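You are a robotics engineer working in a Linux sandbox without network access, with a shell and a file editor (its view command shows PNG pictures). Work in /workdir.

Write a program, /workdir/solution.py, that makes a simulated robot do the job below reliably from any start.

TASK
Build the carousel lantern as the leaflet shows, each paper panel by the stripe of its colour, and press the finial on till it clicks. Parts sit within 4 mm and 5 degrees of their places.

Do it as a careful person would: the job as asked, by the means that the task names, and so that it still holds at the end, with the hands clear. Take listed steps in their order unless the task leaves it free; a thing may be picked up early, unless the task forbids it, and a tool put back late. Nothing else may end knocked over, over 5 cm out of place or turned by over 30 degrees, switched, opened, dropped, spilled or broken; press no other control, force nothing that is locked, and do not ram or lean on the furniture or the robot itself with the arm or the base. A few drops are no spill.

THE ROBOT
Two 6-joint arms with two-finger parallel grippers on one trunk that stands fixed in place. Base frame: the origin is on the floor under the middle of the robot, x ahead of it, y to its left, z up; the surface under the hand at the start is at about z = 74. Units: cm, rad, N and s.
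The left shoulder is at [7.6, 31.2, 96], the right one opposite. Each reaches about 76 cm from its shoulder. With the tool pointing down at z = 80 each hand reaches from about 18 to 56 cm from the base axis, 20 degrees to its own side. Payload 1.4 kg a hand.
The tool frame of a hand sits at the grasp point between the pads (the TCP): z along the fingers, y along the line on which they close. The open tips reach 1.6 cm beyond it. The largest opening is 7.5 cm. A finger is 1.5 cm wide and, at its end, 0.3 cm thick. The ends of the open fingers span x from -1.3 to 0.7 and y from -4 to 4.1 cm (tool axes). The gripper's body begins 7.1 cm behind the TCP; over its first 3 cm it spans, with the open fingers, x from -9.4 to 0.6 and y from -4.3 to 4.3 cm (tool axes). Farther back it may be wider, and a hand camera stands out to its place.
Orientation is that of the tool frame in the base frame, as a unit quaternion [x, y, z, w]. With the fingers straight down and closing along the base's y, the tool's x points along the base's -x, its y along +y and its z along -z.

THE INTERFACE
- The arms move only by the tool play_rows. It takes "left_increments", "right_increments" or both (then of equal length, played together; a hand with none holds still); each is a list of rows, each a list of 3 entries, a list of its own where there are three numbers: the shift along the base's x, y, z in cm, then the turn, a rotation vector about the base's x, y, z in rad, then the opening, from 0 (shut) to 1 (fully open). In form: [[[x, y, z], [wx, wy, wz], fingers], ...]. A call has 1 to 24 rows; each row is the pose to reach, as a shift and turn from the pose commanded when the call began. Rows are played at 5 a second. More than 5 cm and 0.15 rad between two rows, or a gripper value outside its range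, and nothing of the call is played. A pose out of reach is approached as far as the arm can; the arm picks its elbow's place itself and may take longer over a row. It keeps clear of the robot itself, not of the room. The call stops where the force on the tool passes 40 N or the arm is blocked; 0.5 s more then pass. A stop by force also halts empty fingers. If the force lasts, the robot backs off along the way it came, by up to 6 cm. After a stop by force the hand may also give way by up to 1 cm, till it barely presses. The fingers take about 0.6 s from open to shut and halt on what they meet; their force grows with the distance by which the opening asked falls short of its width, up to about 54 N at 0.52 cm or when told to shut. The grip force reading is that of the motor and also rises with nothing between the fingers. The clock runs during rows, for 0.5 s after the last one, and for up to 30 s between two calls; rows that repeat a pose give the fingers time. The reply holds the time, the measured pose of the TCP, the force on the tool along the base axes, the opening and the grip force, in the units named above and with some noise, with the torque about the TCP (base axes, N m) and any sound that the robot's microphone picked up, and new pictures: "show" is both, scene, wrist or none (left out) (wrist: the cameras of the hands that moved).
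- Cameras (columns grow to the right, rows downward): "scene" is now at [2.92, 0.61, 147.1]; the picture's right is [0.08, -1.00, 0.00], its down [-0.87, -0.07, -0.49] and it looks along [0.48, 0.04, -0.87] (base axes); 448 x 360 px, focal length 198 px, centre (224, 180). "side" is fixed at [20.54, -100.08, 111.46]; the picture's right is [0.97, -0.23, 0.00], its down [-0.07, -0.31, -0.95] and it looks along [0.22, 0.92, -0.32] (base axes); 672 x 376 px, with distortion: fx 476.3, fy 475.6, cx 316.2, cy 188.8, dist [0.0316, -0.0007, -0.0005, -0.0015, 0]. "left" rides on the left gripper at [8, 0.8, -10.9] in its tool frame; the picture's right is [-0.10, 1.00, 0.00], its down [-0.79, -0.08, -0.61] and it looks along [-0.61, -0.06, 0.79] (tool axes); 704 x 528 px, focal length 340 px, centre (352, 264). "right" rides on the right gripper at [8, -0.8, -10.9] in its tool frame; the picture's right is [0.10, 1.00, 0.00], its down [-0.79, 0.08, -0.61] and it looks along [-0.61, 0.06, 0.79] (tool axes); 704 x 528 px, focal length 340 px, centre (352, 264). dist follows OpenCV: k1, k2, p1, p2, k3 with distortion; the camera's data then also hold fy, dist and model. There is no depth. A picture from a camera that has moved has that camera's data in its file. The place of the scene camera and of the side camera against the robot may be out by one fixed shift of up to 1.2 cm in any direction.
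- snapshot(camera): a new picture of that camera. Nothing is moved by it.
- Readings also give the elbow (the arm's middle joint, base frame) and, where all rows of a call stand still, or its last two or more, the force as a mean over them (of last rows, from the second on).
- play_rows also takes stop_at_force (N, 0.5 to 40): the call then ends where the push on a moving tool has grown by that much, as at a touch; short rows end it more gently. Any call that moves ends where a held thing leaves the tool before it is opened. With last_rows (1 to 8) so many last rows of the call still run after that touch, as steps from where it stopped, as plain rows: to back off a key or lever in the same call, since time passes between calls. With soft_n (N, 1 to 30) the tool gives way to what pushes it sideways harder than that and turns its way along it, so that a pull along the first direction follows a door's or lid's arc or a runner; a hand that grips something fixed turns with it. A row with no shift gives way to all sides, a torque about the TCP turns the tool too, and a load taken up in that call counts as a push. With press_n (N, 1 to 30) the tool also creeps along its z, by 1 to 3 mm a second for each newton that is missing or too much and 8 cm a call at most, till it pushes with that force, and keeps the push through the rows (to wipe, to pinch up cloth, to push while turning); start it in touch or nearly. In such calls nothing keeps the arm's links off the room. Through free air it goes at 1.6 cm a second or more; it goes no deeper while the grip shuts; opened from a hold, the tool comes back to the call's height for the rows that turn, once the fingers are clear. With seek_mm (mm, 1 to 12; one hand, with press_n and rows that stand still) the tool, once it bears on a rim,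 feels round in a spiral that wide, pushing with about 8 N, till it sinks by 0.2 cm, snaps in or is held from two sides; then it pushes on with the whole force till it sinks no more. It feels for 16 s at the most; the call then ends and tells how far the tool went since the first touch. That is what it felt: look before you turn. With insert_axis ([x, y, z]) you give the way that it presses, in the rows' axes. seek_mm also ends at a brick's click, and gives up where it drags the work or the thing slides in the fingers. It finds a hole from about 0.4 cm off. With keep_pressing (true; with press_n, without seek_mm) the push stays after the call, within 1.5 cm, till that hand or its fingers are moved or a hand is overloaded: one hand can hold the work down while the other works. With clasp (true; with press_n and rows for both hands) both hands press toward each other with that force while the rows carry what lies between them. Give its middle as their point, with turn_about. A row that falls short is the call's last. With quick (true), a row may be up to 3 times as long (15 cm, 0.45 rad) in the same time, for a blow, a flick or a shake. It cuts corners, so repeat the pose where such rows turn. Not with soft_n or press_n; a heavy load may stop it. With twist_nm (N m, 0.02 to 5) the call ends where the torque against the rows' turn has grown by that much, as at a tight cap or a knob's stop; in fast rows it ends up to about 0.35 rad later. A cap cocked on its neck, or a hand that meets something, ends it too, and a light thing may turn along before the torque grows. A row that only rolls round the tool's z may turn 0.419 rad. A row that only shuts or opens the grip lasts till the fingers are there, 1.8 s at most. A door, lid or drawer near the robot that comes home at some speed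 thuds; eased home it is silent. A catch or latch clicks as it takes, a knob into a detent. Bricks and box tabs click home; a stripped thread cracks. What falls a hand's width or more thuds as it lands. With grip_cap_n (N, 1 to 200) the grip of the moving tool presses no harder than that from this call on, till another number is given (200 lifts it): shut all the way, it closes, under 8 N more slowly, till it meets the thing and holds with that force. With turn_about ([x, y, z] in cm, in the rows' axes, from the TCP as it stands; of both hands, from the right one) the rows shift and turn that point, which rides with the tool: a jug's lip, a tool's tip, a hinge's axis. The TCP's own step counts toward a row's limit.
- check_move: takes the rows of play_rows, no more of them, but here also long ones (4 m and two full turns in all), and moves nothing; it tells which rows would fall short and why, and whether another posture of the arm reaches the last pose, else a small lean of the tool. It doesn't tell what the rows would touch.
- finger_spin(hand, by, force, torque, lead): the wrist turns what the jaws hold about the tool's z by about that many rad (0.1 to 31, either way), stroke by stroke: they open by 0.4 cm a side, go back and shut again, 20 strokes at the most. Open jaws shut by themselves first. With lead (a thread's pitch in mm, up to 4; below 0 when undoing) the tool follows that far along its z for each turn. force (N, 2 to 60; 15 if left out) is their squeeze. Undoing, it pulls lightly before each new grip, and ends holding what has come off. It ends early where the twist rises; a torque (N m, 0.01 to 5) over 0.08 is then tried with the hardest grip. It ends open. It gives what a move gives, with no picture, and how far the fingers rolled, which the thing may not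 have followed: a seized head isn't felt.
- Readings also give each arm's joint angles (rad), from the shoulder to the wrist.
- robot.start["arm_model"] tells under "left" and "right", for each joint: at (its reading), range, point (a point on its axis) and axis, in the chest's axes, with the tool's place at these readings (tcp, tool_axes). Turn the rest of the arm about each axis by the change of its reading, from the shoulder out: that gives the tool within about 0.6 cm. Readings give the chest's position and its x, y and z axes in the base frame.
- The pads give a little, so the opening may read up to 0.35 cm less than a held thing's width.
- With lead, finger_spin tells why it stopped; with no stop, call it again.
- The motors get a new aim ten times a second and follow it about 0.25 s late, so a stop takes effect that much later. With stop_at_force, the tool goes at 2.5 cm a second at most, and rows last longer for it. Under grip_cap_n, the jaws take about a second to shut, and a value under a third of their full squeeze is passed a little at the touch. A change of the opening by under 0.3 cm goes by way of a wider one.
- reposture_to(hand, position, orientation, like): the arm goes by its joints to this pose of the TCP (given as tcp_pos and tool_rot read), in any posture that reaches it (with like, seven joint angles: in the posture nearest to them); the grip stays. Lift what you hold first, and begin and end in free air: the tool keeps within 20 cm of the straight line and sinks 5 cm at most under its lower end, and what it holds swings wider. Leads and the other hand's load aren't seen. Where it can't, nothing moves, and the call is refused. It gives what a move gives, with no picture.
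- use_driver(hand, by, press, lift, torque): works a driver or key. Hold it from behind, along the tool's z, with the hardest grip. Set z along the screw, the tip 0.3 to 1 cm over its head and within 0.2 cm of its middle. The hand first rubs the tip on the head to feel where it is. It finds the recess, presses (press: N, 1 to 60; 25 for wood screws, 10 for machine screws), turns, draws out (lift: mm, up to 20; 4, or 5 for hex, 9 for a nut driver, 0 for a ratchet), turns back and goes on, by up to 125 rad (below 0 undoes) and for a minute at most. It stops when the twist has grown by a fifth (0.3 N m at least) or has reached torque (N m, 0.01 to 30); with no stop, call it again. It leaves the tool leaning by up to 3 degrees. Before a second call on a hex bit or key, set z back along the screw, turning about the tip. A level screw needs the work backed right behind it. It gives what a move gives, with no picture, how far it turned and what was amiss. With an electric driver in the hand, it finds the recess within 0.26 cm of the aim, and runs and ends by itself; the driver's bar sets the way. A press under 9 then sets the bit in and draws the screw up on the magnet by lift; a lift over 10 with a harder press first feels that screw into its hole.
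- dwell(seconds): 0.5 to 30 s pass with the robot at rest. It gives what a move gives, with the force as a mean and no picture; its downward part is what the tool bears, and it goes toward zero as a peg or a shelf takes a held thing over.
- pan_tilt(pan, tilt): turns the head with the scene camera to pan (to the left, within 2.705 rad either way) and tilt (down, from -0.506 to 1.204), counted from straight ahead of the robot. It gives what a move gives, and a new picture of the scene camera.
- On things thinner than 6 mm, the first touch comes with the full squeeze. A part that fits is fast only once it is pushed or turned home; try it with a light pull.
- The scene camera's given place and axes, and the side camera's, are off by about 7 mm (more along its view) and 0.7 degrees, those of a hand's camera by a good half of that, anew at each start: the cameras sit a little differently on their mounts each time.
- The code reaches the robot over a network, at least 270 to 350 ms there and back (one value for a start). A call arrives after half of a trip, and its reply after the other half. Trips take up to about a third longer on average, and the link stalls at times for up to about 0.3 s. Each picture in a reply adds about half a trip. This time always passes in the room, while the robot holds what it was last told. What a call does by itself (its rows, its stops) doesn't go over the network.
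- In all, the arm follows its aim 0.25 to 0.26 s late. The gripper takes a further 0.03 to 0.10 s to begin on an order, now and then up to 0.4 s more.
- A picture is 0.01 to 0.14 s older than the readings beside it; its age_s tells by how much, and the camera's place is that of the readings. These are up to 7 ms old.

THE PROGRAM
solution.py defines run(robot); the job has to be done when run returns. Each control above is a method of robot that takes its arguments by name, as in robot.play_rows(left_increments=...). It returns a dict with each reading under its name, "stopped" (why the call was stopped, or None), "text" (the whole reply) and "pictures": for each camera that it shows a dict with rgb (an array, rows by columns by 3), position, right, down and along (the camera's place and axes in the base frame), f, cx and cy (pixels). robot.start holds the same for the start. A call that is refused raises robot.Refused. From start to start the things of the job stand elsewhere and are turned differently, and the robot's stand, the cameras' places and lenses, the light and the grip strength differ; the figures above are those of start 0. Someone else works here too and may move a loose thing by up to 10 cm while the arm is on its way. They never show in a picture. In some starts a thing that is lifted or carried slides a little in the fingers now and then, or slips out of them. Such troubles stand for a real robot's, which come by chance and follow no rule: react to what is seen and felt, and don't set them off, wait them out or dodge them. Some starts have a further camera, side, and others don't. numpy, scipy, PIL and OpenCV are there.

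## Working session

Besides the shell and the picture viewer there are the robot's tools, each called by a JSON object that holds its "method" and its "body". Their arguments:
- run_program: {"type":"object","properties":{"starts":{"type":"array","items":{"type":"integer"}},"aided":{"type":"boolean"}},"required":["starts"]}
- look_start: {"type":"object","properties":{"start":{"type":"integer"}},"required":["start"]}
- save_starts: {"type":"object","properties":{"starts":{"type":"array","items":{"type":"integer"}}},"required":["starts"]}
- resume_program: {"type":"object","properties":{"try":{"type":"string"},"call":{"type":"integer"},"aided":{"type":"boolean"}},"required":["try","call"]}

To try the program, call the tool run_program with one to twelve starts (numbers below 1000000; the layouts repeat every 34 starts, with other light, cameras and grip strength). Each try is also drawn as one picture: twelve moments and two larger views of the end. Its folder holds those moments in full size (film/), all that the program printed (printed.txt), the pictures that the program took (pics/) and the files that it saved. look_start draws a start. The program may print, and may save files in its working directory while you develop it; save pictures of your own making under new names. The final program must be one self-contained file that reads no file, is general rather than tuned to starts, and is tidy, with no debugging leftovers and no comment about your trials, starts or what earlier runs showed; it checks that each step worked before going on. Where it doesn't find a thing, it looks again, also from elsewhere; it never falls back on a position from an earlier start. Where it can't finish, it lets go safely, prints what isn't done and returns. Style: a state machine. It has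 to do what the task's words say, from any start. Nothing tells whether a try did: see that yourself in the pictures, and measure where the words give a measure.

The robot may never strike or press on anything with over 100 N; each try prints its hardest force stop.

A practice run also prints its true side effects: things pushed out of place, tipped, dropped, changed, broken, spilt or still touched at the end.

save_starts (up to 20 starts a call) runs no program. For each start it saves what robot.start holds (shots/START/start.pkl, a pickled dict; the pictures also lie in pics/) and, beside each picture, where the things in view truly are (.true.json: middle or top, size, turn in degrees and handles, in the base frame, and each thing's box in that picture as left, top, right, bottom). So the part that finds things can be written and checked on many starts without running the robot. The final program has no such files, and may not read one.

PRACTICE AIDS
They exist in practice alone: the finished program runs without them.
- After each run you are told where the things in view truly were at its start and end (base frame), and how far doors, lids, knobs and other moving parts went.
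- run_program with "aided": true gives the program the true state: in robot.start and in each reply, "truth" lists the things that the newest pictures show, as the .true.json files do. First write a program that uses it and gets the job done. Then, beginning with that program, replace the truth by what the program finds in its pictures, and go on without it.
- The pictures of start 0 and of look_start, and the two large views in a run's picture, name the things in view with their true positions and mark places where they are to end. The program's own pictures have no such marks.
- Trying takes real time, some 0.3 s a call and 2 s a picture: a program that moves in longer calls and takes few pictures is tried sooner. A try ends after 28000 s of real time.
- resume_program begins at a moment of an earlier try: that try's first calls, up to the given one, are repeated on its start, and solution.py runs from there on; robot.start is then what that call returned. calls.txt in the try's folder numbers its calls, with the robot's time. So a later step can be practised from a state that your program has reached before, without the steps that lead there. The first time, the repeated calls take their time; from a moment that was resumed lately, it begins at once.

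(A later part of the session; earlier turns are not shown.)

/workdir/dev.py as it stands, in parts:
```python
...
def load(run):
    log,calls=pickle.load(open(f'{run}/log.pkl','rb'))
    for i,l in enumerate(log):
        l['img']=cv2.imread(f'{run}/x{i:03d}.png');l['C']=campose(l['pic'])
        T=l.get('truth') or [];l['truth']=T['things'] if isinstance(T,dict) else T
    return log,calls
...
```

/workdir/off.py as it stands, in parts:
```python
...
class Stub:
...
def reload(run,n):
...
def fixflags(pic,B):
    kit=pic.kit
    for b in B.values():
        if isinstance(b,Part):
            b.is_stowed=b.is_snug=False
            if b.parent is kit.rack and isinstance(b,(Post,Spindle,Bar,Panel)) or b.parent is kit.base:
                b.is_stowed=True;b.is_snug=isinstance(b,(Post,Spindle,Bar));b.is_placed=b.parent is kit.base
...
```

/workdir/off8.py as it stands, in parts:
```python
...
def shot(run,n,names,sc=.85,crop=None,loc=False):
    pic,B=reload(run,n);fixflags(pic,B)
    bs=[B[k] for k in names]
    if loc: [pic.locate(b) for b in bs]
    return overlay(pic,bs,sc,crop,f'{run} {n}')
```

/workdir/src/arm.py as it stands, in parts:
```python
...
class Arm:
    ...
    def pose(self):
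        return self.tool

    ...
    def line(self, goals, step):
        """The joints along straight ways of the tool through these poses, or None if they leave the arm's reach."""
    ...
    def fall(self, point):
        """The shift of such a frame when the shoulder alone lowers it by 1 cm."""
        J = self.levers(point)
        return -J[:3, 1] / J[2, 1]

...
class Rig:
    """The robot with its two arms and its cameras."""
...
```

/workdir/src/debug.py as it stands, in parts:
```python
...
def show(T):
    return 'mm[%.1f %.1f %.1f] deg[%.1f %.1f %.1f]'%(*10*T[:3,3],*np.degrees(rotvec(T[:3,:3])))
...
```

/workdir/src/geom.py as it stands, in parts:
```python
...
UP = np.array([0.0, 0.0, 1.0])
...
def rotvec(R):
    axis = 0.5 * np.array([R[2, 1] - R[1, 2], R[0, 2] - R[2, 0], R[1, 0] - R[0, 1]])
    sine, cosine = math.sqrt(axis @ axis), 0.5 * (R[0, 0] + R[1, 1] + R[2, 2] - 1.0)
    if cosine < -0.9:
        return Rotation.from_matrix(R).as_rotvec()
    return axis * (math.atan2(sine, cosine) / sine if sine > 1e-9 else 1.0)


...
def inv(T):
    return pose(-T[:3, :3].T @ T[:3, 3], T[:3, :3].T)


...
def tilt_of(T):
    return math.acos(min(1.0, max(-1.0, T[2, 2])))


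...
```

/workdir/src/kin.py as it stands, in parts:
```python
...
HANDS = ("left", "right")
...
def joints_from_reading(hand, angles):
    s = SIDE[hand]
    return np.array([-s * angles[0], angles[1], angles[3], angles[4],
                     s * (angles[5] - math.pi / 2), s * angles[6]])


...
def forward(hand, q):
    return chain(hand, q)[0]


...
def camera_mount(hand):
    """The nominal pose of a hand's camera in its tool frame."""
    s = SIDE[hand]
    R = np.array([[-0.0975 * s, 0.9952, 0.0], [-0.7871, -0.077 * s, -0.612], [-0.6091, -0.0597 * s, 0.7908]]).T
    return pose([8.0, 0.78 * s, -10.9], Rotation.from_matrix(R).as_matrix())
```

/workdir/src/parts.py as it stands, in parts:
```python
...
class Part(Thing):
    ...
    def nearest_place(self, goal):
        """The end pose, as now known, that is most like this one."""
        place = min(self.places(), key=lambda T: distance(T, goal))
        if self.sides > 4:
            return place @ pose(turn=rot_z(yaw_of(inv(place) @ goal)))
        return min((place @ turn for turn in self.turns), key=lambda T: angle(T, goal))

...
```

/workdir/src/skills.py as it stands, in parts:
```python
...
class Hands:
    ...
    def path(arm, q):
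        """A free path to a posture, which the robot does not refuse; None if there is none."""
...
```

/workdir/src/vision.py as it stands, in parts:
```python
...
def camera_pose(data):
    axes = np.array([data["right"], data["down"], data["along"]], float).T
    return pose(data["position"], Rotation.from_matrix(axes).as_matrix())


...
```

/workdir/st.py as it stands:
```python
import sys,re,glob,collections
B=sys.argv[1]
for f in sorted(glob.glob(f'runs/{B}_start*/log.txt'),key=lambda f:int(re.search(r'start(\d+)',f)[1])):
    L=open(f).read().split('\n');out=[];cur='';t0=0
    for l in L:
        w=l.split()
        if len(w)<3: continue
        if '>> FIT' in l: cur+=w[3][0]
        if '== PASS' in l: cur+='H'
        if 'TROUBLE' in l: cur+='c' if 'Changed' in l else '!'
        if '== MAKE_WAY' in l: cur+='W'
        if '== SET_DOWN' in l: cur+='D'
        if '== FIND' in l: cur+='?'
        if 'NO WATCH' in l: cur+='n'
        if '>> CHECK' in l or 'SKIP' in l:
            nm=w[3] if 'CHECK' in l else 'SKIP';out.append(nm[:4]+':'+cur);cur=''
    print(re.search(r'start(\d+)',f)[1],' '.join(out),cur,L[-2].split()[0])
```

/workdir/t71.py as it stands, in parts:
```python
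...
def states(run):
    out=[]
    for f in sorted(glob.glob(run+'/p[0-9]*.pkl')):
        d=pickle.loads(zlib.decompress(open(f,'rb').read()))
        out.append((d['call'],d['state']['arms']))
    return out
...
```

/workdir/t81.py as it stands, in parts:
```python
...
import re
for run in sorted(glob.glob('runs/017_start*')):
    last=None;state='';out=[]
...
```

```bash
cd /workdir; export OMP_NUM_THREADS=1 OPENBLAS_NUM_THREADS=1; cat > t84.py <<'E'
exec(open('/workdir/off.py').read())
log=lambda *a:None
def go(run,ns,hand,name):
  prev=None
  for n in ns:
    pic,B=reload(run,n);fixflags(pic,B);arm=B[hand];p=B[name];g=p.nearest_place(p.pose())
    M=inv(g@pose(p.entry*UP)@p.mouth)@p.pose()@p.mouth
    print(run,n,'q',arm.read.round(2),'d',(0 if prev is None else 1e3*(arm.read-prev)).round(0) if prev is not None else '', 'aim-read',(1e3*(arm.aim-arm.read)).round(0),show(M),'tilt %.0f'%np.degrees(tilt_of(arm.tool)),'fall',arm.fall(p.local@p.mouth).round(2), 'in goal axes',(g[:3,:3].T@arm.fall(p.local@p.mouth)).round(2))
    prev=arm.read
go('017_49',(239,240,241),'left','green panel')
go('017_56',(320,321,322),'left','yellow panel')
go('017_44',(294,295,296,302,303,304),'right','yellow panel')
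E
python t84.py
```

```text
017_49 239 q [-0.41  0.71  0.98  0.59 -0.94 -0.7 ] d  aim-read [-3. -3.  3. -3.  1. -3.] mm[2.4 -0.3 8.3] deg[0.0 -0.7 0.4] tilt 114 fall [-0.1   0.04 -1.  ] in goal axes [-0.1   0.04 -1.  ]
017_49 240 q [-0.42  0.72  0.99  0.56 -0.94 -0.69] d [ -3.  12.  14. -29.   4.  11.] aim-read [-0. 36. -4.  3. -0. -1.] mm[3.9 -2.1 0.8] deg[-0.3 -0.5 -0.2] tilt 114 fall [-0.11  0.05 -1.  ] in goal axes [-0.11  0.05 -1.  ]
017_49 241 q [-0.42  0.72  0.99  0.56 -0.94 -0.69] d [ 2.  4. -8.  2. -1.  1.] aim-read [-3. 31.  4.  1.  1. -2.] mm[7.0 -1.2 0.8] deg[0.1 -0.5 0.5] tilt 115 fall [-0.11  0.05 -1.  ] in goal axes [-0.11  0.05 -1.  ]
017_56 320 q [-1.06  0.76  0.91  0.58  0.8   0.46] d  aim-read [ 1.  3. -9. -1.  1.  0.] mm[-0.7 -0.3 5.5] deg[0.8 0.1 -0.1] tilt 114 fall [-0.05  0.09 -1.  ] in goal axes [ 0.08  0.06 -1.  ]
017_56 321 q [-1.06  0.78  0.9   0.57  0.8   0.47] d [  0.  24. -14.  -6.   3.   4.] aim-read [ -0.  25.   9. -15.  -3.  -5.] mm[-3.7 -2.8 -0.8] deg[0.8 0.1 -0.0] tilt 114 fall [-0.06  0.1  -1.  ] in goal axes [ 0.09  0.07 -1.  ]
017_56 322 q [-1.06  0.78  0.9   0.57  0.8   0.46] d [ 1. -3.  4. -5. -1. -4.] aim-read [ -1.  28.   5. -10.  -1.  -0.] mm[-3.1 -2.7 -0.6] deg[0.6 0.1 -0.1] tilt 114 fall [-0.06  0.1  -1.  ] in goal axes [ 0.09  0.07 -1.  ]
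017_44 294 q [ 0.5  -0.26  2.24  0.05 -0.46 -0.26] d  aim-read [-4.  1. -4. -1.  4. -1.] mm[-0.6 0.9 7.2] deg[0.3 -0.4 -0.3] tilt 114 fall [-0.14 -0.08 -1.  ] in goal axes [ 0.07 -0.14 -1.  ]
017_44 295 q [ 0.5  -0.22  2.24  0.02 -0.46 -0.26] d [ -3.  39.  -3. -30.  -0.   2.] aim-read [ 2. 26. -2.  9.  2. -1.] mm[-2.4 6.4 -1.0] deg[-0.0 -0.8 -0.2] tilt 115 fall [-0.16 -0.09 -1.  ] in goal axes [ 0.08 -0.16 -1.  ]
017_44 296 q [ 0.5  -0.22  2.24  0.02 -0.47 -0.26] d [ 2.  0.  2. -2. -4. -0.] aim-read [ 0. 25. -3. 11.  6. -1.] mm[-1.6 7.5 0.2] deg[0.2 -0.7 -0.6] tilt 115 fall [-0.15 -0.08 -1.  ] in goal axes [ 0.08 -0.15 -1.  ]
017_44 302 q [ 0.5  -0.25  2.24  0.05 -0.45 -0.25] d [ -4. -37.   1.  30.  17.   4.] aim-read [-2.  1. -7.  2.  6.  1.] mm[-0.6 0.9 6.0] deg[0.1 -0.4 0.0] tilt 115 fall [-0.14 -0.08 -1.  ] in goal axes [ 0.07 -0.14 -1.  ]
017_44 303 q [ 0.5  -0.21  2.24  0.02 -0.45 -0.25] d [  0.  42.  -4. -35.  -5.   1.] aim-read [-1. 27. -0. 13. 23. -0.] mm[-2.2 8.1 -1.2] deg[0.1 -0.8 -0.1] tilt 115 fall [-0.16 -0.08 -1.  ] in goal axes [ 0.08 -0.16 -1.  ]
017_44 304 q [ 0.5  -0.21  2.24  0.01 -0.46 -0.25] d [ 2. -0.  3. -3. -4. -1.] aim-read [-3. 27. -3. 16. 27.  0.] mm[-0.9 8.5 -0.3] deg[0.2 -0.8 -0.6] tilt 115 fall [-0.15 -0.08 -1.  ] in goal axes [ 0.08 -0.16 -1.  ]
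```

```bash
cd /workdir; for s in 58 41 35 48 52; do echo "#### $s"; grep -E ">> (FIT|SEAT|CHECK).*tea|TROUBLE|way " runs/017_start$s/log.txt | awk '$1<720' | cut -c1-130; done; python st.py 017 | tail -40
```

```text
#### 58
 254 way 0.90 0.90 1 slack 0.00
 279 TROUBLE Changed('the tea light 1 has slid in the fingers')
 279 way 0.77 0.77 1 slack 0.00
 314 >> FIT plain tea light 1 mm[2.7 1.6 1.6] deg[0.1 -2.2 0.3] [0.3 0.8]
 347 >> FIT stir tea light 1 mm[4.1 1.5 0.4] deg[0.7 -0.5 -1.0] [0.4 0.6]
 372 >> FIT plain tea light 1 mm[1.8 -0.4 3.5] deg[0.1 -0.5 1.0] [0.2 0.9]
 410 >> FIT stir tea light 1 mm[1.1 2.6 0.5] deg[0.1 -0.8 -1.3] [0.3 0.7]
 440 >> FIT plain tea light 1 mm[-0.6 1.1 -1.3] deg[-0.9 2.3 0.2] [0.1 0.5]
 469 >> FIT stir tea light 1 mm[-0.5 0.8 -3.2] deg[0.0 -1.3 -0.3] [0.1 0.3]
 475 >> SEAT tea light 1 mm[-2.0 -0.6 1.2] deg[-0.0 -0.0 0.1] 0.21 0.12 [ 2.3 -2.2  2.7]
 481 >> CHECK tea light 1 True mm[-0.7 0.1 0.4] deg[0.2 -0.1 -0.0]
 570 way 2.07 2.07 1 slack 0.00
 627 >> FIT plain tea light 2 mm[-0.3 0.1 -2.2] deg[-0.4 -0.9 0.1] [0.  0.4]
 659 >> FIT stir tea light 2 mm[0.5 0.2 -4.1] deg[-1.2 -0.1 -1.5] [0.  0.2]
 662 >> SEAT tea light 2 mm[0.4 1.6 1.7] deg[0.1 -0.0 -0.1] 0.17 0.17 [-8.4 10.9  2.1]
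 668 >> CHECK tea light 2 True mm[0.4 0.1 0.3] deg[-0.2 -0.4 0.0]
 695 way 0.00 0.00 1 slack 0.00
#### 41
 228 way 0.73 0.73 1 slack 0.00
 263 >> FIT plain tea light 2 mm[-0.1 1.8 -5.1] deg[-0.8 -0.5 -0.2] [0.2 0.1]
 265 >> SEAT tea light 2 mm[-0.1 1.8 0.2] deg[0.4 -0.0 0.1] 0.18 0.02 [5.2 2.6 0.2]
 271 >> CHECK tea light 2 True mm[0.2 1.1 0.4] deg[0.6 -0.7 0.0]
 296 way 1.18 1.18 1 slack 0.00
 361 >> FIT plain tea light 1 mm[1.2 1.1 1.6] deg[0.4 -1.0 1.8] [0.2 0.8]
 387 >> FIT stir tea light 1 mm[1.5 2.2 1.1] deg[0.3 0.2 -0.1] [0.3 0.7]
 423 >> FIT plain tea light 1 mm[1.9 0.1 1.0] deg[0.2 0.1 0.9] [0.2 0.7]
 453 >> FIT stir tea light 1 mm[2.9 1.7 1.2] deg[-0.3 -0.3 1.2] [0.3 0.7]
 479 >> FIT plain tea light 1 mm[1.9 3.6 5.5] deg[0.8 -1.0 -0.6] [0.4 1.1]
 507 >> FIT stir tea light 1 mm[-2.0 -1.5 -4.9] deg[0.3 0.4 -0.4] [0.2 0.1]
 512 >> SEAT tea light 1 mm[-0.0 -0.6 1.0] deg[0.4 -0.1 -0.2] 0.06 0.10 [ 2.2 -3.2  5.3]
 518 >> CHECK tea light 1 True mm[1.7 1.2 0.5] deg[0.9 -0.1 -0.0]
 552 way 0.22 0.22 1 slack 0.00
 656 way 0.00 0.00 1 slack 0.00
#### 35
 100 way 0.77 0.77 1 slack 0.00
 135 >> FIT plain tea light 1 mm[-0.7 0.3 -5.6] deg[0.2 1.4 -0.9] [0.1 0. ]
 138 >> SEAT tea light 1 mm[-0.1 -0.1 0.2] deg[0.1 -0.1 -0.3] 0.02 0.02 [7.5 4.3 0.9]
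 144 >> CHECK tea light 1 True mm[-0.3 -0.4 0.3] deg[0.4 0.1 0.0]
 170 way 1.00 1.00 1 slack 0.00
 194 >> FIT plain tea light 2 mm[0.9 -0.3 -5.5] deg[-0.5 0.9 0.4] [0.1 0. ]
 197 >> SEAT tea light 2 mm[0.3 0.6 0.4] deg[0.4 -0.5 0.2] 0.07 0.04 [ 5.5  1.7 -2. ]
 203 >> CHECK tea light 2 True mm[0.2 0.5 0.2] deg[0.3 -0.3 0.0]
 224 way 0.16 0.16 1 slack 0.00
 309 way 0.00 0.00 1 slack 0.00
 385 way inf 10.76 5 slack 1.00
 431 way 0.00 0.00 1 slack 0.00
 509 way 0.00 0.00 1 slack 0.00
 588 way 0.00 0.00 1 slack 0.00
 652 way 0.00 0.00 1 slack 0.00
#### 48
 214 TROUBLE Trouble('the tea light 2 is not found')
 317 way 1.07 1.07 1 slack 0.00
 354 >> FIT plain tea light 1 mm[-0.3 -0.2 -4.7] deg[0.2 1.0 -0.5] [0.  0.1]
 357 >> SEAT tea light 1 mm[-0.2 -0.2 1.0] deg[0.1 0.2 -0.3] 0.03 0.10 [6.3 4.6 2.2]
 363 >> CHECK tea light 1 True mm[-1.1 0.2 0.3] deg[0.2 -0.1 -0.0]
 480 TROUBLE Trouble('the fingers have missed the tea light 2')
 491 TROUBLE Changed('the tea light 2 has moved')
 532 way 1.04 1.04 1 slack 0.00
 573 >> FIT plain tea light 2 mm[-0.2 -0.1 -4.5] deg[-0.0 1.8 2.1] [0.  0.1]
 577 >> SEAT tea light 2 mm[0.1 0.7 1.0] deg[-0.2 0.3 0.1] 0.08 0.10 [ 8.8 -5.7 -0.1]
 582 >> CHECK tea light 2 True mm[1.2 -0.1 0.0] deg[0.3 -0.0 -0.0]
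 600 way 0.21 0.21 1 slack 0.00
 702 way 0.00 0.00 1 slack 0.00
#### 52
 100 way 0.62 0.62 1 slack 0.00
 133 >> FIT plain tea light 2 mm[1.0 -0.4 -5.6] deg[-0.8 -0.9 2.2] [0.1 0. ]
 136 >> SEAT tea light 2 mm[-0.3 -0.0 0.3] deg[0.1 0.1 -0.2] 0.03 0.03 [5.8 2.9 0.3]
 142 >> CHECK tea light 2 True mm[-0.6 -0.6 0.6] deg[0.8 -0.4 0.0]
 166 way 1.06 1.06 1 slack 0.00
 196 >> FIT plain tea light 1 mm[-0.2 -0.1 -5.0] deg[-0.1 1.8 0.3] [0.  0.1]
 199 >> SEAT tea light 1 mm[0.2 0.0 0.5] deg[0.1 0.3 -0.1] 0.02 0.05 [8.3 4.1 0.2]
 205 >> CHECK tea light 1 True mm[-0.1 -0.2 0.2] deg[-0.2 -0.3 -0.0]
 225 way 0.35 0.35 1 slack 0.00
 350 way 0.00 0.00 1 slack 0.00
 416 way inf 11.65 5 slack 1.00
 457 way 0.00 0.00 1 slack 0.00
 533 way 0.00 0.00 1 slack 0.00
 590 way 0.00 0.00 1 slack 0.00
 655 way 0.00 0.00 1 slack 0.00
34 tea:??!??p tea:p spin:s caro:p post:!Hs post:s post:s post:s gree:p red:p blue:p yell:HHp top:p fini:p  1616
35 tea:?p tea:p spin:s caro:p post:Hs post:s post:s post:ss gree:p red:p blue:p yell:W?p top:p fini:p  1309
40 tea:??p tea:cp spin:s caro:p post:Hs post:s post:s post:s gree:p SKIP:pr!!!!!!! blue:!cp SKIP:!ccD!!!!!! SKIP:W!?W!?W!?W!?W! top:p fini:p  1527
41 tea:???p tea:pspsps spin:s caro:?p post:Hs post:s post:s post:s gree:p gree:!pr red:pr blue:pr yell:!p yell:!!?pr top:p fini:p  1841
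44 tea:??p tea:p spin:s caro:?p post:Hs post:s post:s post:s gree:p red:p blue:p yell:W?p!prpspr!p top:p fini:p  1479
48 tea:?!??p tea:W?W?!c?p spin:s caro:?p post:Hs post:s post:s post:s gree:p red:p blue:p yell:p top:p fini:p  1584
49 tea:?p tea:p spin:s caro:?p post:Hs post:s post:s post:s gree:HcHprp!prps red:p blue:p yell:HHcHHp top:p fini:p  1694
52 tea:?p tea:p spin:s caro:?p post:Hs post:s post:s post:s gree:cp red:p blue:p yell:HH!Hprp top:p fini:p  1431
53 tea:???p tea:p spin:s caro:p post:s post:s post:s post:s gree:p red:p blue:HHp yell:p top:p fini:p  1254
56 tea:??p tea:W?p spin:s caro:?p post:Hs post:cs post:cHH!Hcs post:s gree:p red:p blue:p yell:Hcprpspr!Hp top:cp fini:p  1850
58 tea:???cpspsps tea:W?ps spin:s caro:?p post:Hs post:s post:s post:s gree:p red:p blue:HHprpspr!prpspcp yell:prps top:?p fini:p  2291
59 tea:???p tea:p spin:s caro:?p post:Hs post:s post:s post:s gree:p red:p blue:p SKIP:!H!!?W!?W!?W!?W! top:cp fini:p  1193
```

```bash
cd /workdir; export OMP_NUM_THREADS=1 OPENBLAS_NUM_THREADS=1; awk '$1>=330 && $1<=388' runs/017_start41/log.txt | grep -E "nudge|lined|FIT|PIC|vague" | cut -c1-170 | head -50; awk '$1>=314 && $1<=348' runs/017_start58/log.txt | grep -E "nudge|lined|FIT|PIC|vague" | cut -c1-170 | head -30
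```

```text
 332   PIC 44 right call 142
 332   PIC 45 left call 143
 332 == FIT tea light 1 cpu 90.42
 335   PIC 46 right call 145
 335   PIC 47 left call 146
 335   vague 0.46
 347   PIC 48 right call 149
 347   PIC 49 left call 150
 347   vague again 0.40
 347   lined [ 5.7 -0.7 -1.5] [-0.  -0.2 -3.4]
 349     nudge [ -0.    9.9  -0.  -20.7 -25.5   3.3] [  1.8   5.3  -3.2 -28.4 -32.3   0.7] [16.  37.  27.  20.  20.5 10. ]
 351     nudge [ -0.    3.6   0.    9.4   0.  -13.6] [ -1.5  -0.1   0.4   3.5   0.  -17.8] [16.  39.5 27.  22.1 21.1 14.7]
 352     nudge [-0.   3.7  0.   6.1  0.  -1.5] [-2.   2.1 -0.9 11.1 -0.2 -0.2] [16.  41.4 27.  27.1 21.1 11.1]
 354     nudge [-0.  -0.   0.  -4.4  0.  -6. ] [-0.2 -0.4  0.6 -0.2  0.2 -6.1] [16.  42.3 27.  13.5 21.1 12.2]
 354   PIC 50 right call 155
 354   PIC 51 left call 156
 354   vague 0.36
 354   lined [ 1.5  0.9 -0. ] [-0.3  0.4 -1.4]
 356     nudge [ 0.   0.  -0.  -8.4 -0.   6.4] [  1.7   7.2 -12.6  -2.9  -2.5   5.7] [16.  42.3 27.  17.1 21.1 12.2]
 356   PIC 52 right call 158
 356   PIC 53 left call 159
 356   vague 0.34
 356   lined [ 0.1  0.2 -1.2] [-0.4  1.  -1.6]
 361   PIC 54 right call 161
 361   PIC 55 left call 162
 361 >> FIT plain tea light 1 mm[1.2 1.1 1.6] deg[0.4 -1.0 1.8] [0.2 0.8]
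 364 == FIT tea light 1 cpu 100.67
 365   PIC 56 right call 165
 365   PIC 57 left call 166
 365   vague 0.53
 377   PIC 58 right call 169
 377   PIC 59 left call 170
 377   vague again 0.41
 377   lined [ 0.3 -0.3 -8.3] [-0.2 -0.6  0.8]
 379     nudge [-0.  15.7 -0.   0.   0.   6.9] [-0.2 12.9 -5.5  6.5 -0.4  7.7] [16.  42.3 27.  22.8 21.1 12.8]
 379   PIC 60 right call 172
 379   PIC 61 left call 173
 379   vague 0.35
 379   lined [2.1 1.8 1.6] [ 0.7 -1.3  1.6]
 382     nudge [ -0.    0.   -0.  -14.5  -0.   -0. ] [  0.5   5.9 -11.  -10.9  -1.2  -0.2] [16.  43.8 27.  21.7 21.1 12.2]
 382   PIC 62 right call 175
 382   PIC 63 left call 176
 382   vague 0.33
 382   lined [ 0.2 -0.1 -0.3] [-0.  -0.5  0.1]
 387   PIC 64 right call 178
 387   PIC 65 left call 179
 387 >> FIT stir tea light 1 mm[1.5 2.2 1.1] deg[0.3 0.2 -0.1] [0.3 0.7]
 314   PIC 42 right call 130
 314   PIC 43 left call 131
 314 >> FIT plain tea light 1 mm[2.7 1.6 1.6] deg[0.1 -2.2 0.3] [0.3 0.8]
 317 == FIT tea light 1 cpu 105.70
 319   PIC 44 right call 134
 319   PIC 45 left call 135
 319   vague 0.43
 340   PIC 46 right call 139
 340   PIC 47 left call 140
 340   vague again 0.31
 340   lined [ 0.4  0.2 -7.3] [-0.1 -1.1  0.4]
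 342     nudge [ 0.  14.8 -0.  -2.7 -0.   0. ] [ 0.7 16.5 -7.5 -2.1 -1.2  1.2] [16.  47.8 27.  22.4 18.2 12.6]
 342   PIC 48 right call 142
 342   PIC 49 left call 143
 342   vague 0.91
 342   lined [-0.7 -0.1  1. ] [-0.4 -0.   0.8]
 347   PIC 50 right call 145
 347   PIC 51 left call 146
 347 >> FIT stir tea light 1 mm[4.1 1.5 0.4] deg[0.7 -0.5 -1.0] [0.4 0.6]
```

```bash
cd /workdir; export OMP_NUM_THREADS=1 OPENBLAS_NUM_THREADS=1; cat > t85.py <<'E'
exec(open('/workdir/t84.py').read().split("go('017_49'")[0])
go('017_41',(53,54,55,63,64,65),'left','tea light 1')
go('017_58',(49,50,51),'left','tea light 1')
ims=[shot('017_41',n,['tea light 1','base'],.85) for n in (52,53,54,55)]
cv2.imwrite('/tmp/o.png',np.vstack([np.hstack(ims[:2]),np.hstack(ims[2:])])[:,:,::-1] if 0 else np.vstack([np.hstack(ims[:2]),np.hstack(ims[2:])]))
E
python t85.py; cat sh.py
```

```text
017_41 53 q [-0.89  1.14  0.94  0.24 -0.08  0.08] d  aim-read [ 1. -4. -3. -3.  0. -1.] mm[1.6 1.1 7.2] deg[0.4 -0.8 0.0] tilt 134 fall [-0.19  0.24 -1.  ] in goal axes [-0.24 -0.2  -1.  ]
017_41 54 q [-0.89  1.16  0.94  0.23 -0.08  0.08] d [ 2. 16. -3. -9. -2. -0.] aim-read [ -1.  27.  -0. -17.   1.  -1.] mm[1.1 1.2 -0.5] deg[0.3 -0.8 -0.0] tilt 134 fall [-0.2   0.25 -1.  ] in goal axes [-0.25 -0.2  -1.  ]
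017_41 55 q [-0.89  1.15  0.95  0.22 -0.08  0.08] d [ -2.  -6.  12. -10.   2.   1.] aim-read [  1.  33. -13.  -8.  -1.  -2.] mm[1.4 1.0 1.1] deg[0.4 -0.9 -0.0] tilt 134 fall [-0.2   0.25 -1.  ] in goal axes [-0.24 -0.2  -1.  ]
017_41 63 q [-0.89  1.16  0.92  0.26 -0.09  0.06] d [  3.   3. -36.  40. -14. -21.] aim-read [ 3. -3. -6.  0. -1. -1.] mm[1.4 1.1 6.1] deg[-0.2 0.6 0.0] tilt 135 fall [-0.19  0.24 -1.  ] in goal axes [-0.23 -0.21 -1.  ]
017_41 64 q [-0.89  1.17  0.91  0.25 -0.09  0.06] d [ -0.  18.  -7. -12.  -1.   0.] aim-read [  1.  29.   4. -22. -13.  -2.] mm[1.5 2.1 -1.7] deg[0.0 0.6 0.0] tilt 135 fall [-0.2   0.25 -1.  ] in goal axes [-0.24 -0.21 -1.  ]
017_41 65 q [-0.89  1.17  0.92  0.24 -0.09  0.06] d [-2. -8. 15. -9.  2.  0.] aim-read [  3.  37. -10. -13. -15.  -2.] mm[1.6 2.2 1.1] deg[0.3 0.3 -0.0] tilt 134 fall [-0.2   0.25 -1.  ] in goal axes [-0.24 -0.21 -1.  ]
017_58 49 q [-0.74  1.11  1.01  0.14 -0.05 -0.03] d  aim-read [-1. -2. -2. -1.  1.  0.] mm[1.6 0.7 5.3] deg[0.1 1.4 -0.0] tilt 133 fall [-0.22  0.2  -1.  ] in goal axes [-0.27 -0.12 -1.  ]
017_58 50 q [-0.74  1.13  1.    0.12 -0.05 -0.03] d [ -1.  18.  -5. -20.  -3.   3.] aim-read [  2.  31.   1. -12. -12.  -3.] mm[4.0 1.6 -1.5] deg[0.5 -0.3 -0.0] tilt 133 fall [-0.23  0.21 -1.  ] in goal axes [-0.28 -0.13 -1.  ]
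017_58 51 q [-0.74  1.13  1.01  0.11 -0.05 -0.03] d [ 1. -4.  8. -5. -0. -2.] aim-read [  0.  35.  -6.  -6. -12.  -2.] mm[4.4 2.1 0.9] deg[0.8 -0.5 0.0] tilt 133 fall [-0.23  0.2  -1.  ] in goal axes [-0.28 -0.13 -1.  ]
# python sh.py run names(comma) n n n ... -> /tmp/o.png
exec(open('off.py').read())
log=lambda *a:None
run=sys.argv[1];names=[n for n in sys.argv[2].split(',') if n];ims=[shot(run,int(n),names,sc=float(os.environ.get('SC',.85))) for n in sys.argv[3:]]
h=max(i.shape[0] for i in ims);w=max(i.shape[1] for i in ims);ims=[np.pad(i,((0,h-i.shape[0]),(0,w-i.shape[1]),(0,0))) for i in ims]
c=int(os.environ.get('C',2))
while len(ims)%c: ims.append(0*ims[0])
cv2.imwrite('/tmp/o.png',np.vstack([np.hstack(ims[k:k+c]) for k in range(0,len(ims),c)]))
```

View /tmp/o.png

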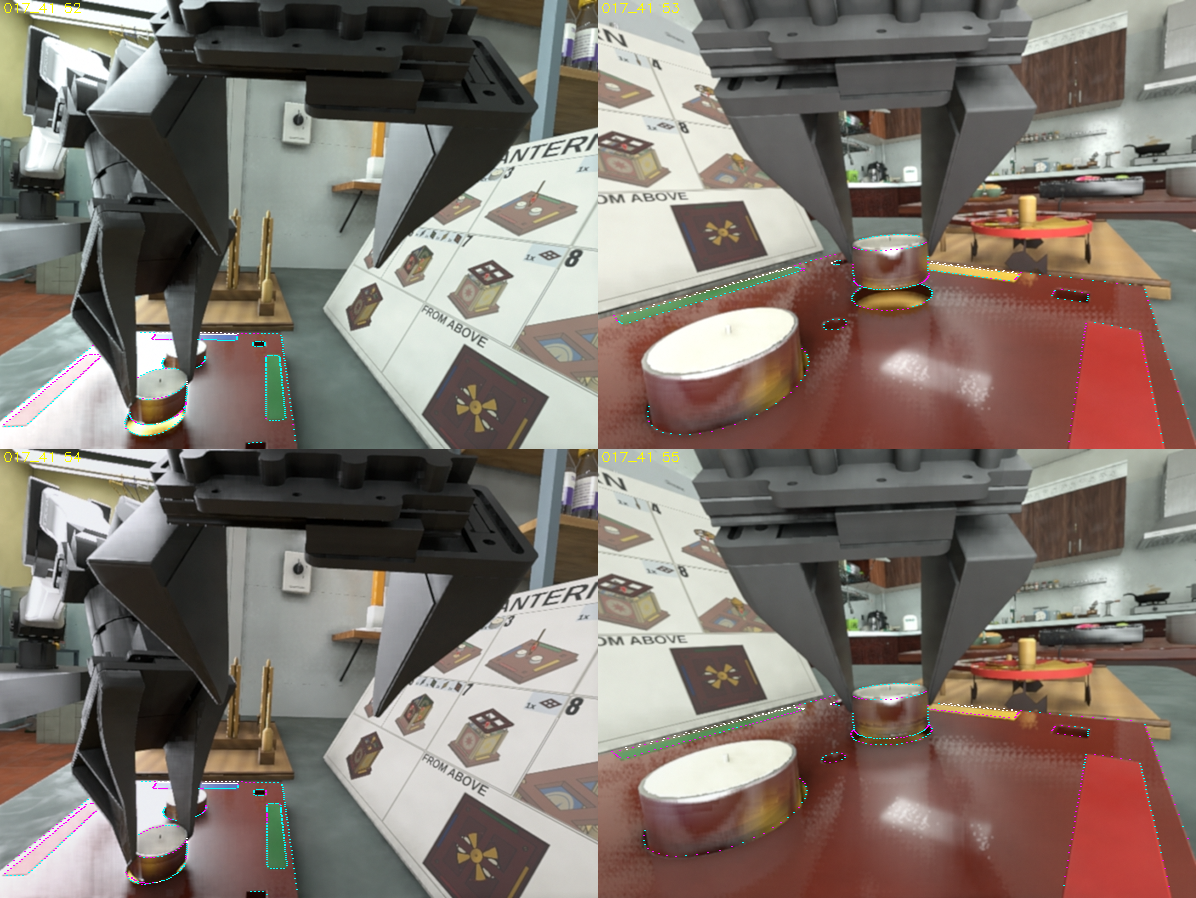

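```bash
cd /workdir; export OMP_NUM_THREADS=1 OPENBLAS_NUM_THREADS=1; cat > t86.py <<'E'
exec(open('/workdir/off.py').read())
rows=[]
for run in sorted(glob.glob('runs/017_start*')):
    prev=None
    for f in sorted(glob.glob(run+'/p[0-9]*.pkl')):
        d=pickle.loads(zlib.decompress(open(f,'rb').read()))
        if prev and d['cam']!='scene' and prev['cam']!=d['cam'] and d['call']==prev['call']+1:
            k=HANDS.index(d['cam']);a,b=prev['state']['arms'][k],d['state']['arms'][k]
            rows.append((run[-2:],d['cam'],a['read'],b['read'],a['aim'],d['data']))
        prev=d
pickle.dump(rows,open('/tmp/pairs.pkl','wb'))
print(len(rows));print(rows[0][5])
E
python t86.py; cat > t87.py <<'E'
exec(open('/workdir/off.py').read())
rows=pickle.load(open('/tmp/pairs.pkl','rb'))
import collections
G=collections.defaultdict(list)
for run,hand,a,b,aim,data in rows:
    A,Bm=forward(hand,a),forward(hand,b)
    G[run,hand].append(np.concatenate([[a[2]],1e3*(b-a),10*(inv(A)@Bm)[:3,3],1e3*rotvec((inv(A)@Bm)[:3,:3])]))
np.set_printoptions(precision=1,suppress=True,linewidth=200)
for k,v in G.items():
    v=np.array(v);print(k,len(v),'med',np.median(v[:,1:],0),'sd',v[:,1:].std(0))
V=np.vstack([np.array(v) for v in G.values()])
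for lo,hi in ((0,.7),(.7,.9),(.9,1.1),(1.1,1.4),(1.4,1.8),(1.8,3)):
    i=(V[:,0]>lo)&(V[:,0]<hi);print(lo,hi,i.sum(),'mean',V[i,1:].mean(0),'sd',V[i,1:].std(0))
E
python t87.py
```

```text
1502
{'position': array([38.75,  4.35, 86.49]), 'right': array([0.947, 0.32 , 0.031]), 'down': array([ 0.1  , -0.386,  0.917]), 'along': array([ 0.305, -0.865, -0.398]), 'f': 340.0, 'cx': 352.0, 'cy': 264.0, 'age_s': 0.132}
('34', 'left') 41 med [-1.1 -1.4  0.7 -1.1 -1.2  2.1 -0.3 -0.7 -0.5  1.7 -1.4 -1.4] sd [0.8 1.  1.6 1.3 1.1 0.7 0.5 0.4 0.2 0.8 1.2 0.9]
('34', 'right') 63 med [ 0.4  0.9 -0.1  0.6 -2.   0.9  0.5 -0.1  0.1  0.3  1.4 -0.7] sd [0.8 0.9 1.1 1.3 0.7 0.9 0.4 0.2 0.2 1.2 1.4 1. ]
('35', 'right') 53 med [-0.7 -1.6  4.  -3.8  0.7 -1.6  0.3 -0.2 -0.1  0.6 -1.5  1.2] sd [0.8 1.6 1.9 2.7 0.9 1.4 0.3 0.2 0.2 1.2 0.9 1. ]
('35', 'left') 56 med [ 1.7 -0.3 -0.7  1.1 -0.5 -3.8 -0.2  0.7 -0.3  0.3  0.1  1.9] sd [0.7 2.1 3.6 4.1 1.2 1.7 0.6 0.3 0.4 1.  1.2 0.8]
('40', 'left') 70 med [ 1.4  2.6 -6.5  4.1 -2.  -1.  -0.2  0.6 -0.2  0.9 -0.4 -0.3] sd [0.8 4.6 5.5 4.6 0.9 1.2 1.6 0.7 1.  3.1 2.7 3.7]
('40', 'right') 24 med [ 0.1  0.6  0.6  0.5  0.2 -0.7  0.4 -0.1  0.2  0.1  0.9  0.7] sd [0.8 1.1 2.6 1.1 0.7 1.  0.7 0.3 0.4 0.9 1.4 1.1]
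('41', 'right') 87 med [-0.5 -1.   2.8 -3.3 -0.4  0.2  0.3 -0.2  0.   1.  -0.9 -0.2] sd [0.6 1.4 2.1 1.7 0.7 0.9 0.4 0.2 0.2 0.9 1.  1.1]
('41', 'left') 74 med [-1.9 -6.1  8.6 -4.1  1.8  0.3  0.2 -0.9 -0.9 -0.  -0.8  1.2] sd [0.7 1.6 4.  2.4 0.8 0.7 0.6 0.4 0.5 0.9 1.4 0.9]
('44', 'right') 88 med [ 0.6 -0.4  2.3 -2.3 -2.7 -0.7  0.4 -0.2  0.   1.8 -0.9 -0.5] sd [1.  1.1 2.2 3.1 1.1 1.5 0.4 0.2 0.2 1.2 1.2 1.1]
('44', 'left') 42 med [-1.4  0.1 -1.8 -0.3 -0.3  0.4 -0.7 -0.7 -0.3  1.4 -1.8  0.6] sd [0.7 0.9 1.8 1.5 1.  1.1 0.5 0.5 0.4 1.2 0.8 1.6]
('48', 'right') 34 med [-0.1 -0.3  1.7 -1.6  2.2  0.2  0.2  0.2  0.2 -2.  -0.1  0.3] sd [0.6 1.9 3.  2.2 1.1 0.9 0.3 0.2 0.2 1.3 1.3 0.9]
('48', 'left') 73 med [-2.1  1.6 -4.2  4.7  2.4  1.9 -0.  -0.6 -0.3 -1.   1.   0.3] sd [0.8 2.3 4.4 3.5 1.  0.9 0.5 0.3 0.6 1.1 1.1 1.2]
('49', 'right') 48 med [ 0.6  0.7  0.6  0.4 -0.3  1.1  0.6  0.2  0.2 -0.4  1.  -1.4] sd [0.8 2.  3.7 4.3 0.7 2.8 0.3 0.3 0.3 1.1 1.  1.4]
('49', 'left') 95 med [ 2.3  3.5 -7.   3.5 -1.7  0.9 -0.1  1.3 -0.5 -0.6 -0.9 -1.9] sd [0.6 2.3 4.1 2.2 0.8 0.9 0.5 0.5 0.5 0.9 1.1 0.9]
('52', 'right') 51 med [-0.2 -1.1  3.7 -3.   0.5 -0.2  0.5 -0.1 -0.  -0.2 -0.6  0.2] sd [1.1 1.2 1.7 1.9 0.9 1.6 0.4 0.3 0.3 0.8 0.9 1.4]
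('52', 'left') 68 med [ 1.8 -2.2  2.5 -1.8 -0.7 -2.6 -0.5  0.8 -0.2 -0.3 -0.7  0.6] sd [0.9 1.7 3.1 3.2 1.1 1.1 0.6 0.3 0.5 0.7 1.2 0.9]
('53', 'right') 59 med [-0.2  0.5  0.6 -0.6  0.5  1.6  0.4  0.1  0.1 -0.9 -0.3 -1. ] sd [0.9 1.3 1.6 2.1 0.8 1.6 0.3 0.3 0.2 0.7 0.8 1. ]
('53', 'left') 49 med [-1.8 -2.9  3.2  0.7  1.9  3.2  0.3 -0.3 -0.8 -1.2 -0.1 -0.8] sd [0.7 1.  2.1 3.1 0.6 0.8 0.5 0.3 0.5 0.7 0.7 0.7]
('56', 'right') 59 med [-0.3 -2.5  4.3 -3.8 -0.2 -1.4  0.2 -0.2 -0.2  0.7 -1.1  1. ] sd [0.7 1.5 1.8 2.3 0.9 1.3 0.3 0.2 0.5 1.5 1.2 1.2]
('56', 'left') 80 med [ 0.7 -1.4  1.3 -1.2 -0.4 -3.7 -0.3  0.4 -0.2  0.6 -1.1  1.9] sd [0.8 1.7 3.4 4.3 0.7 1.8 0.4 0.2 0.4 0.7 1.1 1. ]
('58', 'left') 60 med [ 1.1 -4.   6.5 -1.1  0.5 -1.4  0.3  0.9 -0.8 -1.4  0.7  0.5] sd [0.6 1.3 3.  2.5 0.9 0.9 0.6 0.3 0.2 0.7 1.7 0.6]
('58', 'right') 140 med [-0.  -1.9  4.2 -3.1  1.5  0.3  0.4  0.  -0.1 -1.4 -0.4  0.5] sd [0.9 1.6 2.2 2.5 0.9 1.7 0.3 0.2 0.2 1.  0.9 1. ]
('59', 'left') 46 med [ 0.2  2.4 -5.3  2.5 -1.4  0.7 -0.5  0.2 -0.1  0.7 -0.6 -0.7] sd [0.6 1.  2.4 1.9 1.  0.8 0.5 0.6 0.2 0.9 1.5 0.8]
('59', 'right') 42 med [-0.1  0.7  0.2  0.5 -0.5  0.2  0.3 -0.   0.1  0.1  0.6  0. ] sd [0.6 1.1 1.2 1.1 0.7 1.1 0.4 0.2 0.2 0.7 0.9 0.8]
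0 0.7 18 mean [ 0.2  7.1 -9.8  6.8 -0.4  0.2  1.   0.1  0.5  2.7  1.7 -2.8] sd [ 1.4  8.5 11.2  8.3  2.3  1.   2.9  0.9  1.8  5.6  4.6  6.8]
0.7 0.9 134 mean [-0.3 -1.2  1.7 -0.8  0.3 -0.3  0.1 -0.  -0.4  0.2 -0.2  0.1] sd [1.6 4.1 7.9 4.9 1.6 2.1 0.7 0.7 0.6 1.4 1.6 1.6]
0.9 1.1 347 mean [ 0.3 -0.5  0.4 -0.1 -0.  -0.2  0.   0.2 -0.4 -0.4 -0.4  0. ] sd [1.5 3.6 6.7 4.8 1.5 2.5 0.6 0.7 0.5 1.3 1.4 1.5]
1.1 1.4 405 mean [ 0.  -0.8  1.4 -1.   0.1 -0.2  0.1  0.  -0.1 -0.2 -0.3  0.2] sd [1.2 2.1 4.  3.3 1.5 1.9 0.5 0.5 0.4 1.4 1.3 1.3]
1.4 1.8 288 mean [-0.  -0.1  0.1 -0.1 -0.3 -0.   0.1 -0.  -0.1  0.4 -0.5 -0.1] sd [1.4 1.6 3.  3.1 1.5 2.3 0.5 0.5 0.4 1.3 1.3 1.4]
1.8 3 310 mean [ 0.2 -0.1  1.2 -1.  -0.6 -0.1  0.3  0.  -0.1  0.2 -0.3 -0. ] sd [1.6 1.5 2.1 3.2 2.  2.4 0.4 0.4 0.3 1.3 1.2 1.3]
```

```bash
cd /workdir; export OMP_NUM_THREADS=1 OPENBLAS_NUM_THREADS=1; cat > t88.py <<'E'
exec(open('/workdir/off.py').read())
np.set_printoptions(precision=1,suppress=True,linewidth=200)
out={h:[] for h in HANDS}
for s in sorted(int(os.path.basename(p)) for p in glob.glob('shots/*')):
    st=pickle.load(open(f'shots/{s}/start.pkl','rb'));rig=Rig(Stub(st));line=[]
    for arm in rig.arms:
        h=arm.hand;T=pose(st[h+'_tcp_pos'],Rotation.from_quat(st[h+'_tool_rot']).as_matrix())
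        C=camera_pose(st['pictures'][h]);D=inv(T)@C@inv(camera_mount(h))
        q=joints_from_reading(h,st[h+'_joint angles']);E=inv(T)@forward(h,q)
        v=np.concatenate([10*D[:3,3],1e3*rotvec(D[:3,:3]),10*E[:3,3],1e3*rotvec(E[:3,:3])]);out[h].append(v);line.append(v)
    if s<12 or s>33: print(s,*line,st['chest position'])
for h in HANDS: print(h,np.mean(out[h],0),np.std(out[h],0))
print(st.keys())
E
python t88.py; cat runs/017_start41/pics/000_left.json; ls runs/017_start41/pics | head
```

```text
0 [-0.1  0.9 -0.5  1.1  0.1 -0.1  0.   0.1  0.4  1.1  1.   1. ] [-0.2 -0.1  0.  -0.1  0.6 -0.1 -0.  -0.3 -0.   0.1  1.4 -0. ] [-0.03, -0.01, 95.99]
1 [ 0.4 -0.5 -0.9  0.2  0.9 -0.5  0.1 -0.1 -0.   0.4  2.  -0.1] [ 0.   0.1  0.1  0.6 -1.  -1.4  0.1  0.1 -0.1 -0.1 -1.3 -1. ] [-0.01, 0.01, 96.02]
2 [-0.5 -1.  -0.5  1.5  0.9 -1.8 -0.   0.   0.2  0.3  1.4 -1. ] [ 0.2 -0.   0.   0.2  0.3 -2.  -0.1  0.   0.3 -0.2  0.9 -1. ] [0.0, -0.01, 96.0]
3 [-0.1 -0.8 -0.6  1.5  0.8  0.4  0.2  0.2 -0.5  0.5 -0.5 -1. ] [ 0.2  0.1 -0.  -0.3  1.2 -1.   0.1  0.4 -0.1 -0.5 -1.6 -2. ] [-0.03, 0.01, 96.01]
4 [ 0.6 -0.5 -0.6 -1.7 -0.3  0.2  0.4 -0.2 -0.1 -1.   1.  -0. ] [ 0.1  0.1  0.3 -0.6 -0.   1.9  0.2  0.3  0.3  0.7  1.3  1. ] [-0.0, -0.01, 96.01]
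5 [ 0.8  0.8 -0.6 -0.7 -1.4 -2.1  0.3  0.1  0.  -0.2 -0.4 -1. ] [ 0.   0.1  0.2 -1.4  0.4 -1.1  0.2  0.3 -0.2 -1.8  1.  -0. ] [-0.0, -0.01, 96.0]
6 [ 1.  -0.6 -1.1  0.1 -1.2  1.2  0.   0.1 -0.1 -0.8 -0.8  1. ] [ 0.1 -0.4  0.3 -0.1 -1.2  1.2  0.2  0.4 -0.1 -1.3 -0.6  0. ] [-0.0, -0.0, 96.02]
7 [ 0.9 -0.  -0.7  0.8  0.8 -1.   0.4 -0.2 -0.2  1.9  1.3 -0.9] [ 0.  -0.1  0.   0.9 -0.   0.2 -0.  -0.3 -0.3  0.9 -0.6  0. ] [-0.03, -0.0, 96.01]
8 [ 0.8  0.8 -0.4 -1.8 -1.7 -1.1  0.   0.2  0.1 -1.4 -1.2 -1. ] [-0.2 -0.2  0.2 -0.2  0.9 -0.1  0.2  0.   0.1  0.8  1.5 -2. ] [-0.0, 0.02, 96.01]
9 [ 0.5 -0.5 -0.5 -0.3  0.7  0.5 -0.1  0.2 -0.2 -0.3  0.6  1. ] [-0.1 -0.  -0.   0.2  0.1  0.4 -0.   0.1 -0.4 -0.6 -0.2  1.2] [0.01, -0.01, 96.0]
10 [-1.1  0.3 -0.7  0.2 -1.5 -0.5 -0.1  0.3 -0.3 -1.2 -1.5 -1. ] [-0.  -0.1  0.3 -1.1 -2.   0.8  0.  -0.   0.1 -1.1 -0.6  1. ] [0.02, -0.02, 95.98]
11 [-0.4  0.9 -0.4 -1.9  1.9 -0.2  0.3 -0.   0.1 -0.1  1.6 -1. ] [ 0.2  0.2  0.6  0.7  1.3 -0.5 -0.2  0.1  0.4  2.1  0.8  0. ] [0.01, -0.0, 95.98]
left [ 0.   0.  -0.6 -0.2  0.  -0.2  0.1  0.1 -0.1 -0.2 -0.  -0.4] [0.7 0.7 0.2 1.2 1.1 1.1 0.2 0.2 0.2 0.9 1.2 1. ]
right [ 0.1 -0.   0.2 -0.3 -0.  -0.2 -0.   0.1 -0.  -0.3 -0.2 -0.6] [0.2 0.2 0.2 1.  1.2 1.1 0.2 0.2 0.2 1.2 0.9 1.2]
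dict_keys(['stopped', 'text', 't', 'left_tcp_pos', 'left_tool_rot', 'left_contact_force', 'left_wrist_torque', 'left_opening', 'left_grasp_force', 'left_joint angles', 'left_elbow', 'right_tcp_pos', 'right_tool_rot', 'right_contact_force', 'right_wrist_torque', 'right_opening', 'right_grasp_force', 'right_joint angles', 'right_elbow', 'chest position', 'chest axes', 'head pan, tilt', 'pictures', 'arm_model'])
{"position": [19.7, 45.25, 109.71], "right": [0.0893, 0.996, 0.0025], "down": [0.7948, -0.0729, 0.6025], "along": [0.6003, -0.0519, -0.7981], "f": 340.0, "cx": 352.0, "cy": 264.0, "age_s": 0.044}000_left.json
000_left.png
000_right.json
000_right.png
000_scene.json
000_scene.png
000_side.json
000_side.png
006_scene.json
006_scene.png
```

{"method": "save_starts", "body": {"starts": [40,41,49,58,59,35]}}

```text
shots/40: start.pkl, pics/000_scene.true.json, pics/000_right.true.json, pics/000_left.true.json, pics/000_side.true.json
shots/41: start.pkl, pics/000_scene.true.json, pics/000_right.true.json, pics/000_left.true.json, pics/000_side.true.json
shots/49: start.pkl, pics/000_scene.true.json, pics/000_right.true.json, pics/000_left.true.json, pics/000_side.true.json
shots/58: start.pkl, pics/000_scene.true.json, pics/000_right.true.json, pics/000_left.true.json, pics/000_side.true.json
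shots/59: start.pkl, pics/000_scene.true.json, pics/000_right.true.json, pics/000_left.true.json, pics/000_side.true.json
shots/35: start.pkl, pics/000_scene.true.json, pics/000_right.true.json, pics/000_left.true.json, pics/000_side.true.json
```

```bash
cd /workdir; export OMP_NUM_THREADS=1 OPENBLAS_NUM_THREADS=1; python t88.py | tail -9; diff -rq src old/src9
```

```text
35 [-0.7  0.6 -0.8 -1.2 -1.2  2.  -0.   0.1 -0.5 -0.3 -1.2  0. ] [ 0.1  0.1  0.3 -1.  -2.1  1.5 -0.1  0.6 -0.1 -1.5 -2.4 -2. ] [0.01, -0.01, 96.0]
40 [-0.7 -0.  -0.4 -0.6  1.  -0.3  0.3  0.4  0.  -1.5 -0.7 -2. ] [0.2 0.  0.3 0.5 2.4 1.5 0.1 0.2 0.3 0.5 1.9 1. ] [-0.02, -0.02, 95.99]
41 [ 1.2 -0.2 -0.9  0.3 -0.3 -0.1  0.  -0.   0.2  0.9  1.6 -0.9] [-0.2 -0.2  0.3 -0.9 -1.7  0.4 -0.   0.1  0.3 -1.  -0.5  0. ] [0.01, 0.01, 96.01]
49 [-0.6  0.1 -0.4  1.5  2.2 -2.2 -0.2  0.   0.1  1.1  0.4 -1. ] [ 0.5  0.1  0.7  0.1  2.1  0.1  0.2  0.1  0.1 -1.3  1.8  3. ] [-0.01, -0.0, 96.01]
58 [-0.1  1.2 -0.7 -1.   0.4 -2.2  0.1  0.5 -0.1 -0.3  1.  -2. ] [ 0.1  0.4  0.1 -0.4  0.1 -0.2 -0.5  0.6 -0.2 -0.1 -1.4  0. ] [-0.01, -0.0, 96.01]
59 [-0.2 -0.6 -0.9  1.5 -0.5  0.4  0.3  0.2  0.2 -0.9  0.7  1. ] [ 0.1 -0.2 -0.   3.1  1.3  0.6 -0.1  0.  -0.4  1.2  0.5  0. ] [-0.0, -0.01, 95.98]
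left [-0.   0.  -0.6 -0.2  0.1 -0.2  0.1  0.1 -0.  -0.2  0.  -0.4] [0.7 0.7 0.2 1.2 1.1 1.1 0.2 0.2 0.2 0.9 1.1 1. ]
right [ 0.1 -0.   0.2 -0.2  0.  -0.1 -0.   0.1 -0.  -0.3 -0.1 -0.4] [0.2 0.2 0.2 1.1 1.3 1.1 0.2 0.2 0.2 1.2 1.1 1.3]
dict_keys(['stopped', 'text', 't', 'left_tcp_pos', 'left_tool_rot', 'left_contact_force', 'left_wrist_torque', 'left_opening', 'left_grasp_force', 'left_joint angles', 'left_elbow', 'right_tcp_pos', 'right_tool_rot', 'right_contact_force', 'right_wrist_torque', 'right_opening', 'right_grasp_force', 'right_joint angles', 'right_elbow', 'chest position', 'chest axes', 'head pan, tilt', 'pictures', 'arm_model'])
Files src/arm.py and old/src9/arm.py differ
Files src/debug.py and old/src9/debug.py differ
Files src/geom.py and old/src9/geom.py differ
Files src/job.py and old/src9/job.py differ
Files src/kin.py and old/src9/kin.py differ
Files src/parts.py and old/src9/parts.py differ
Files src/plan.py and old/src9/plan.py differ
Files src/skills.py and old/src9/skills.py differ
```

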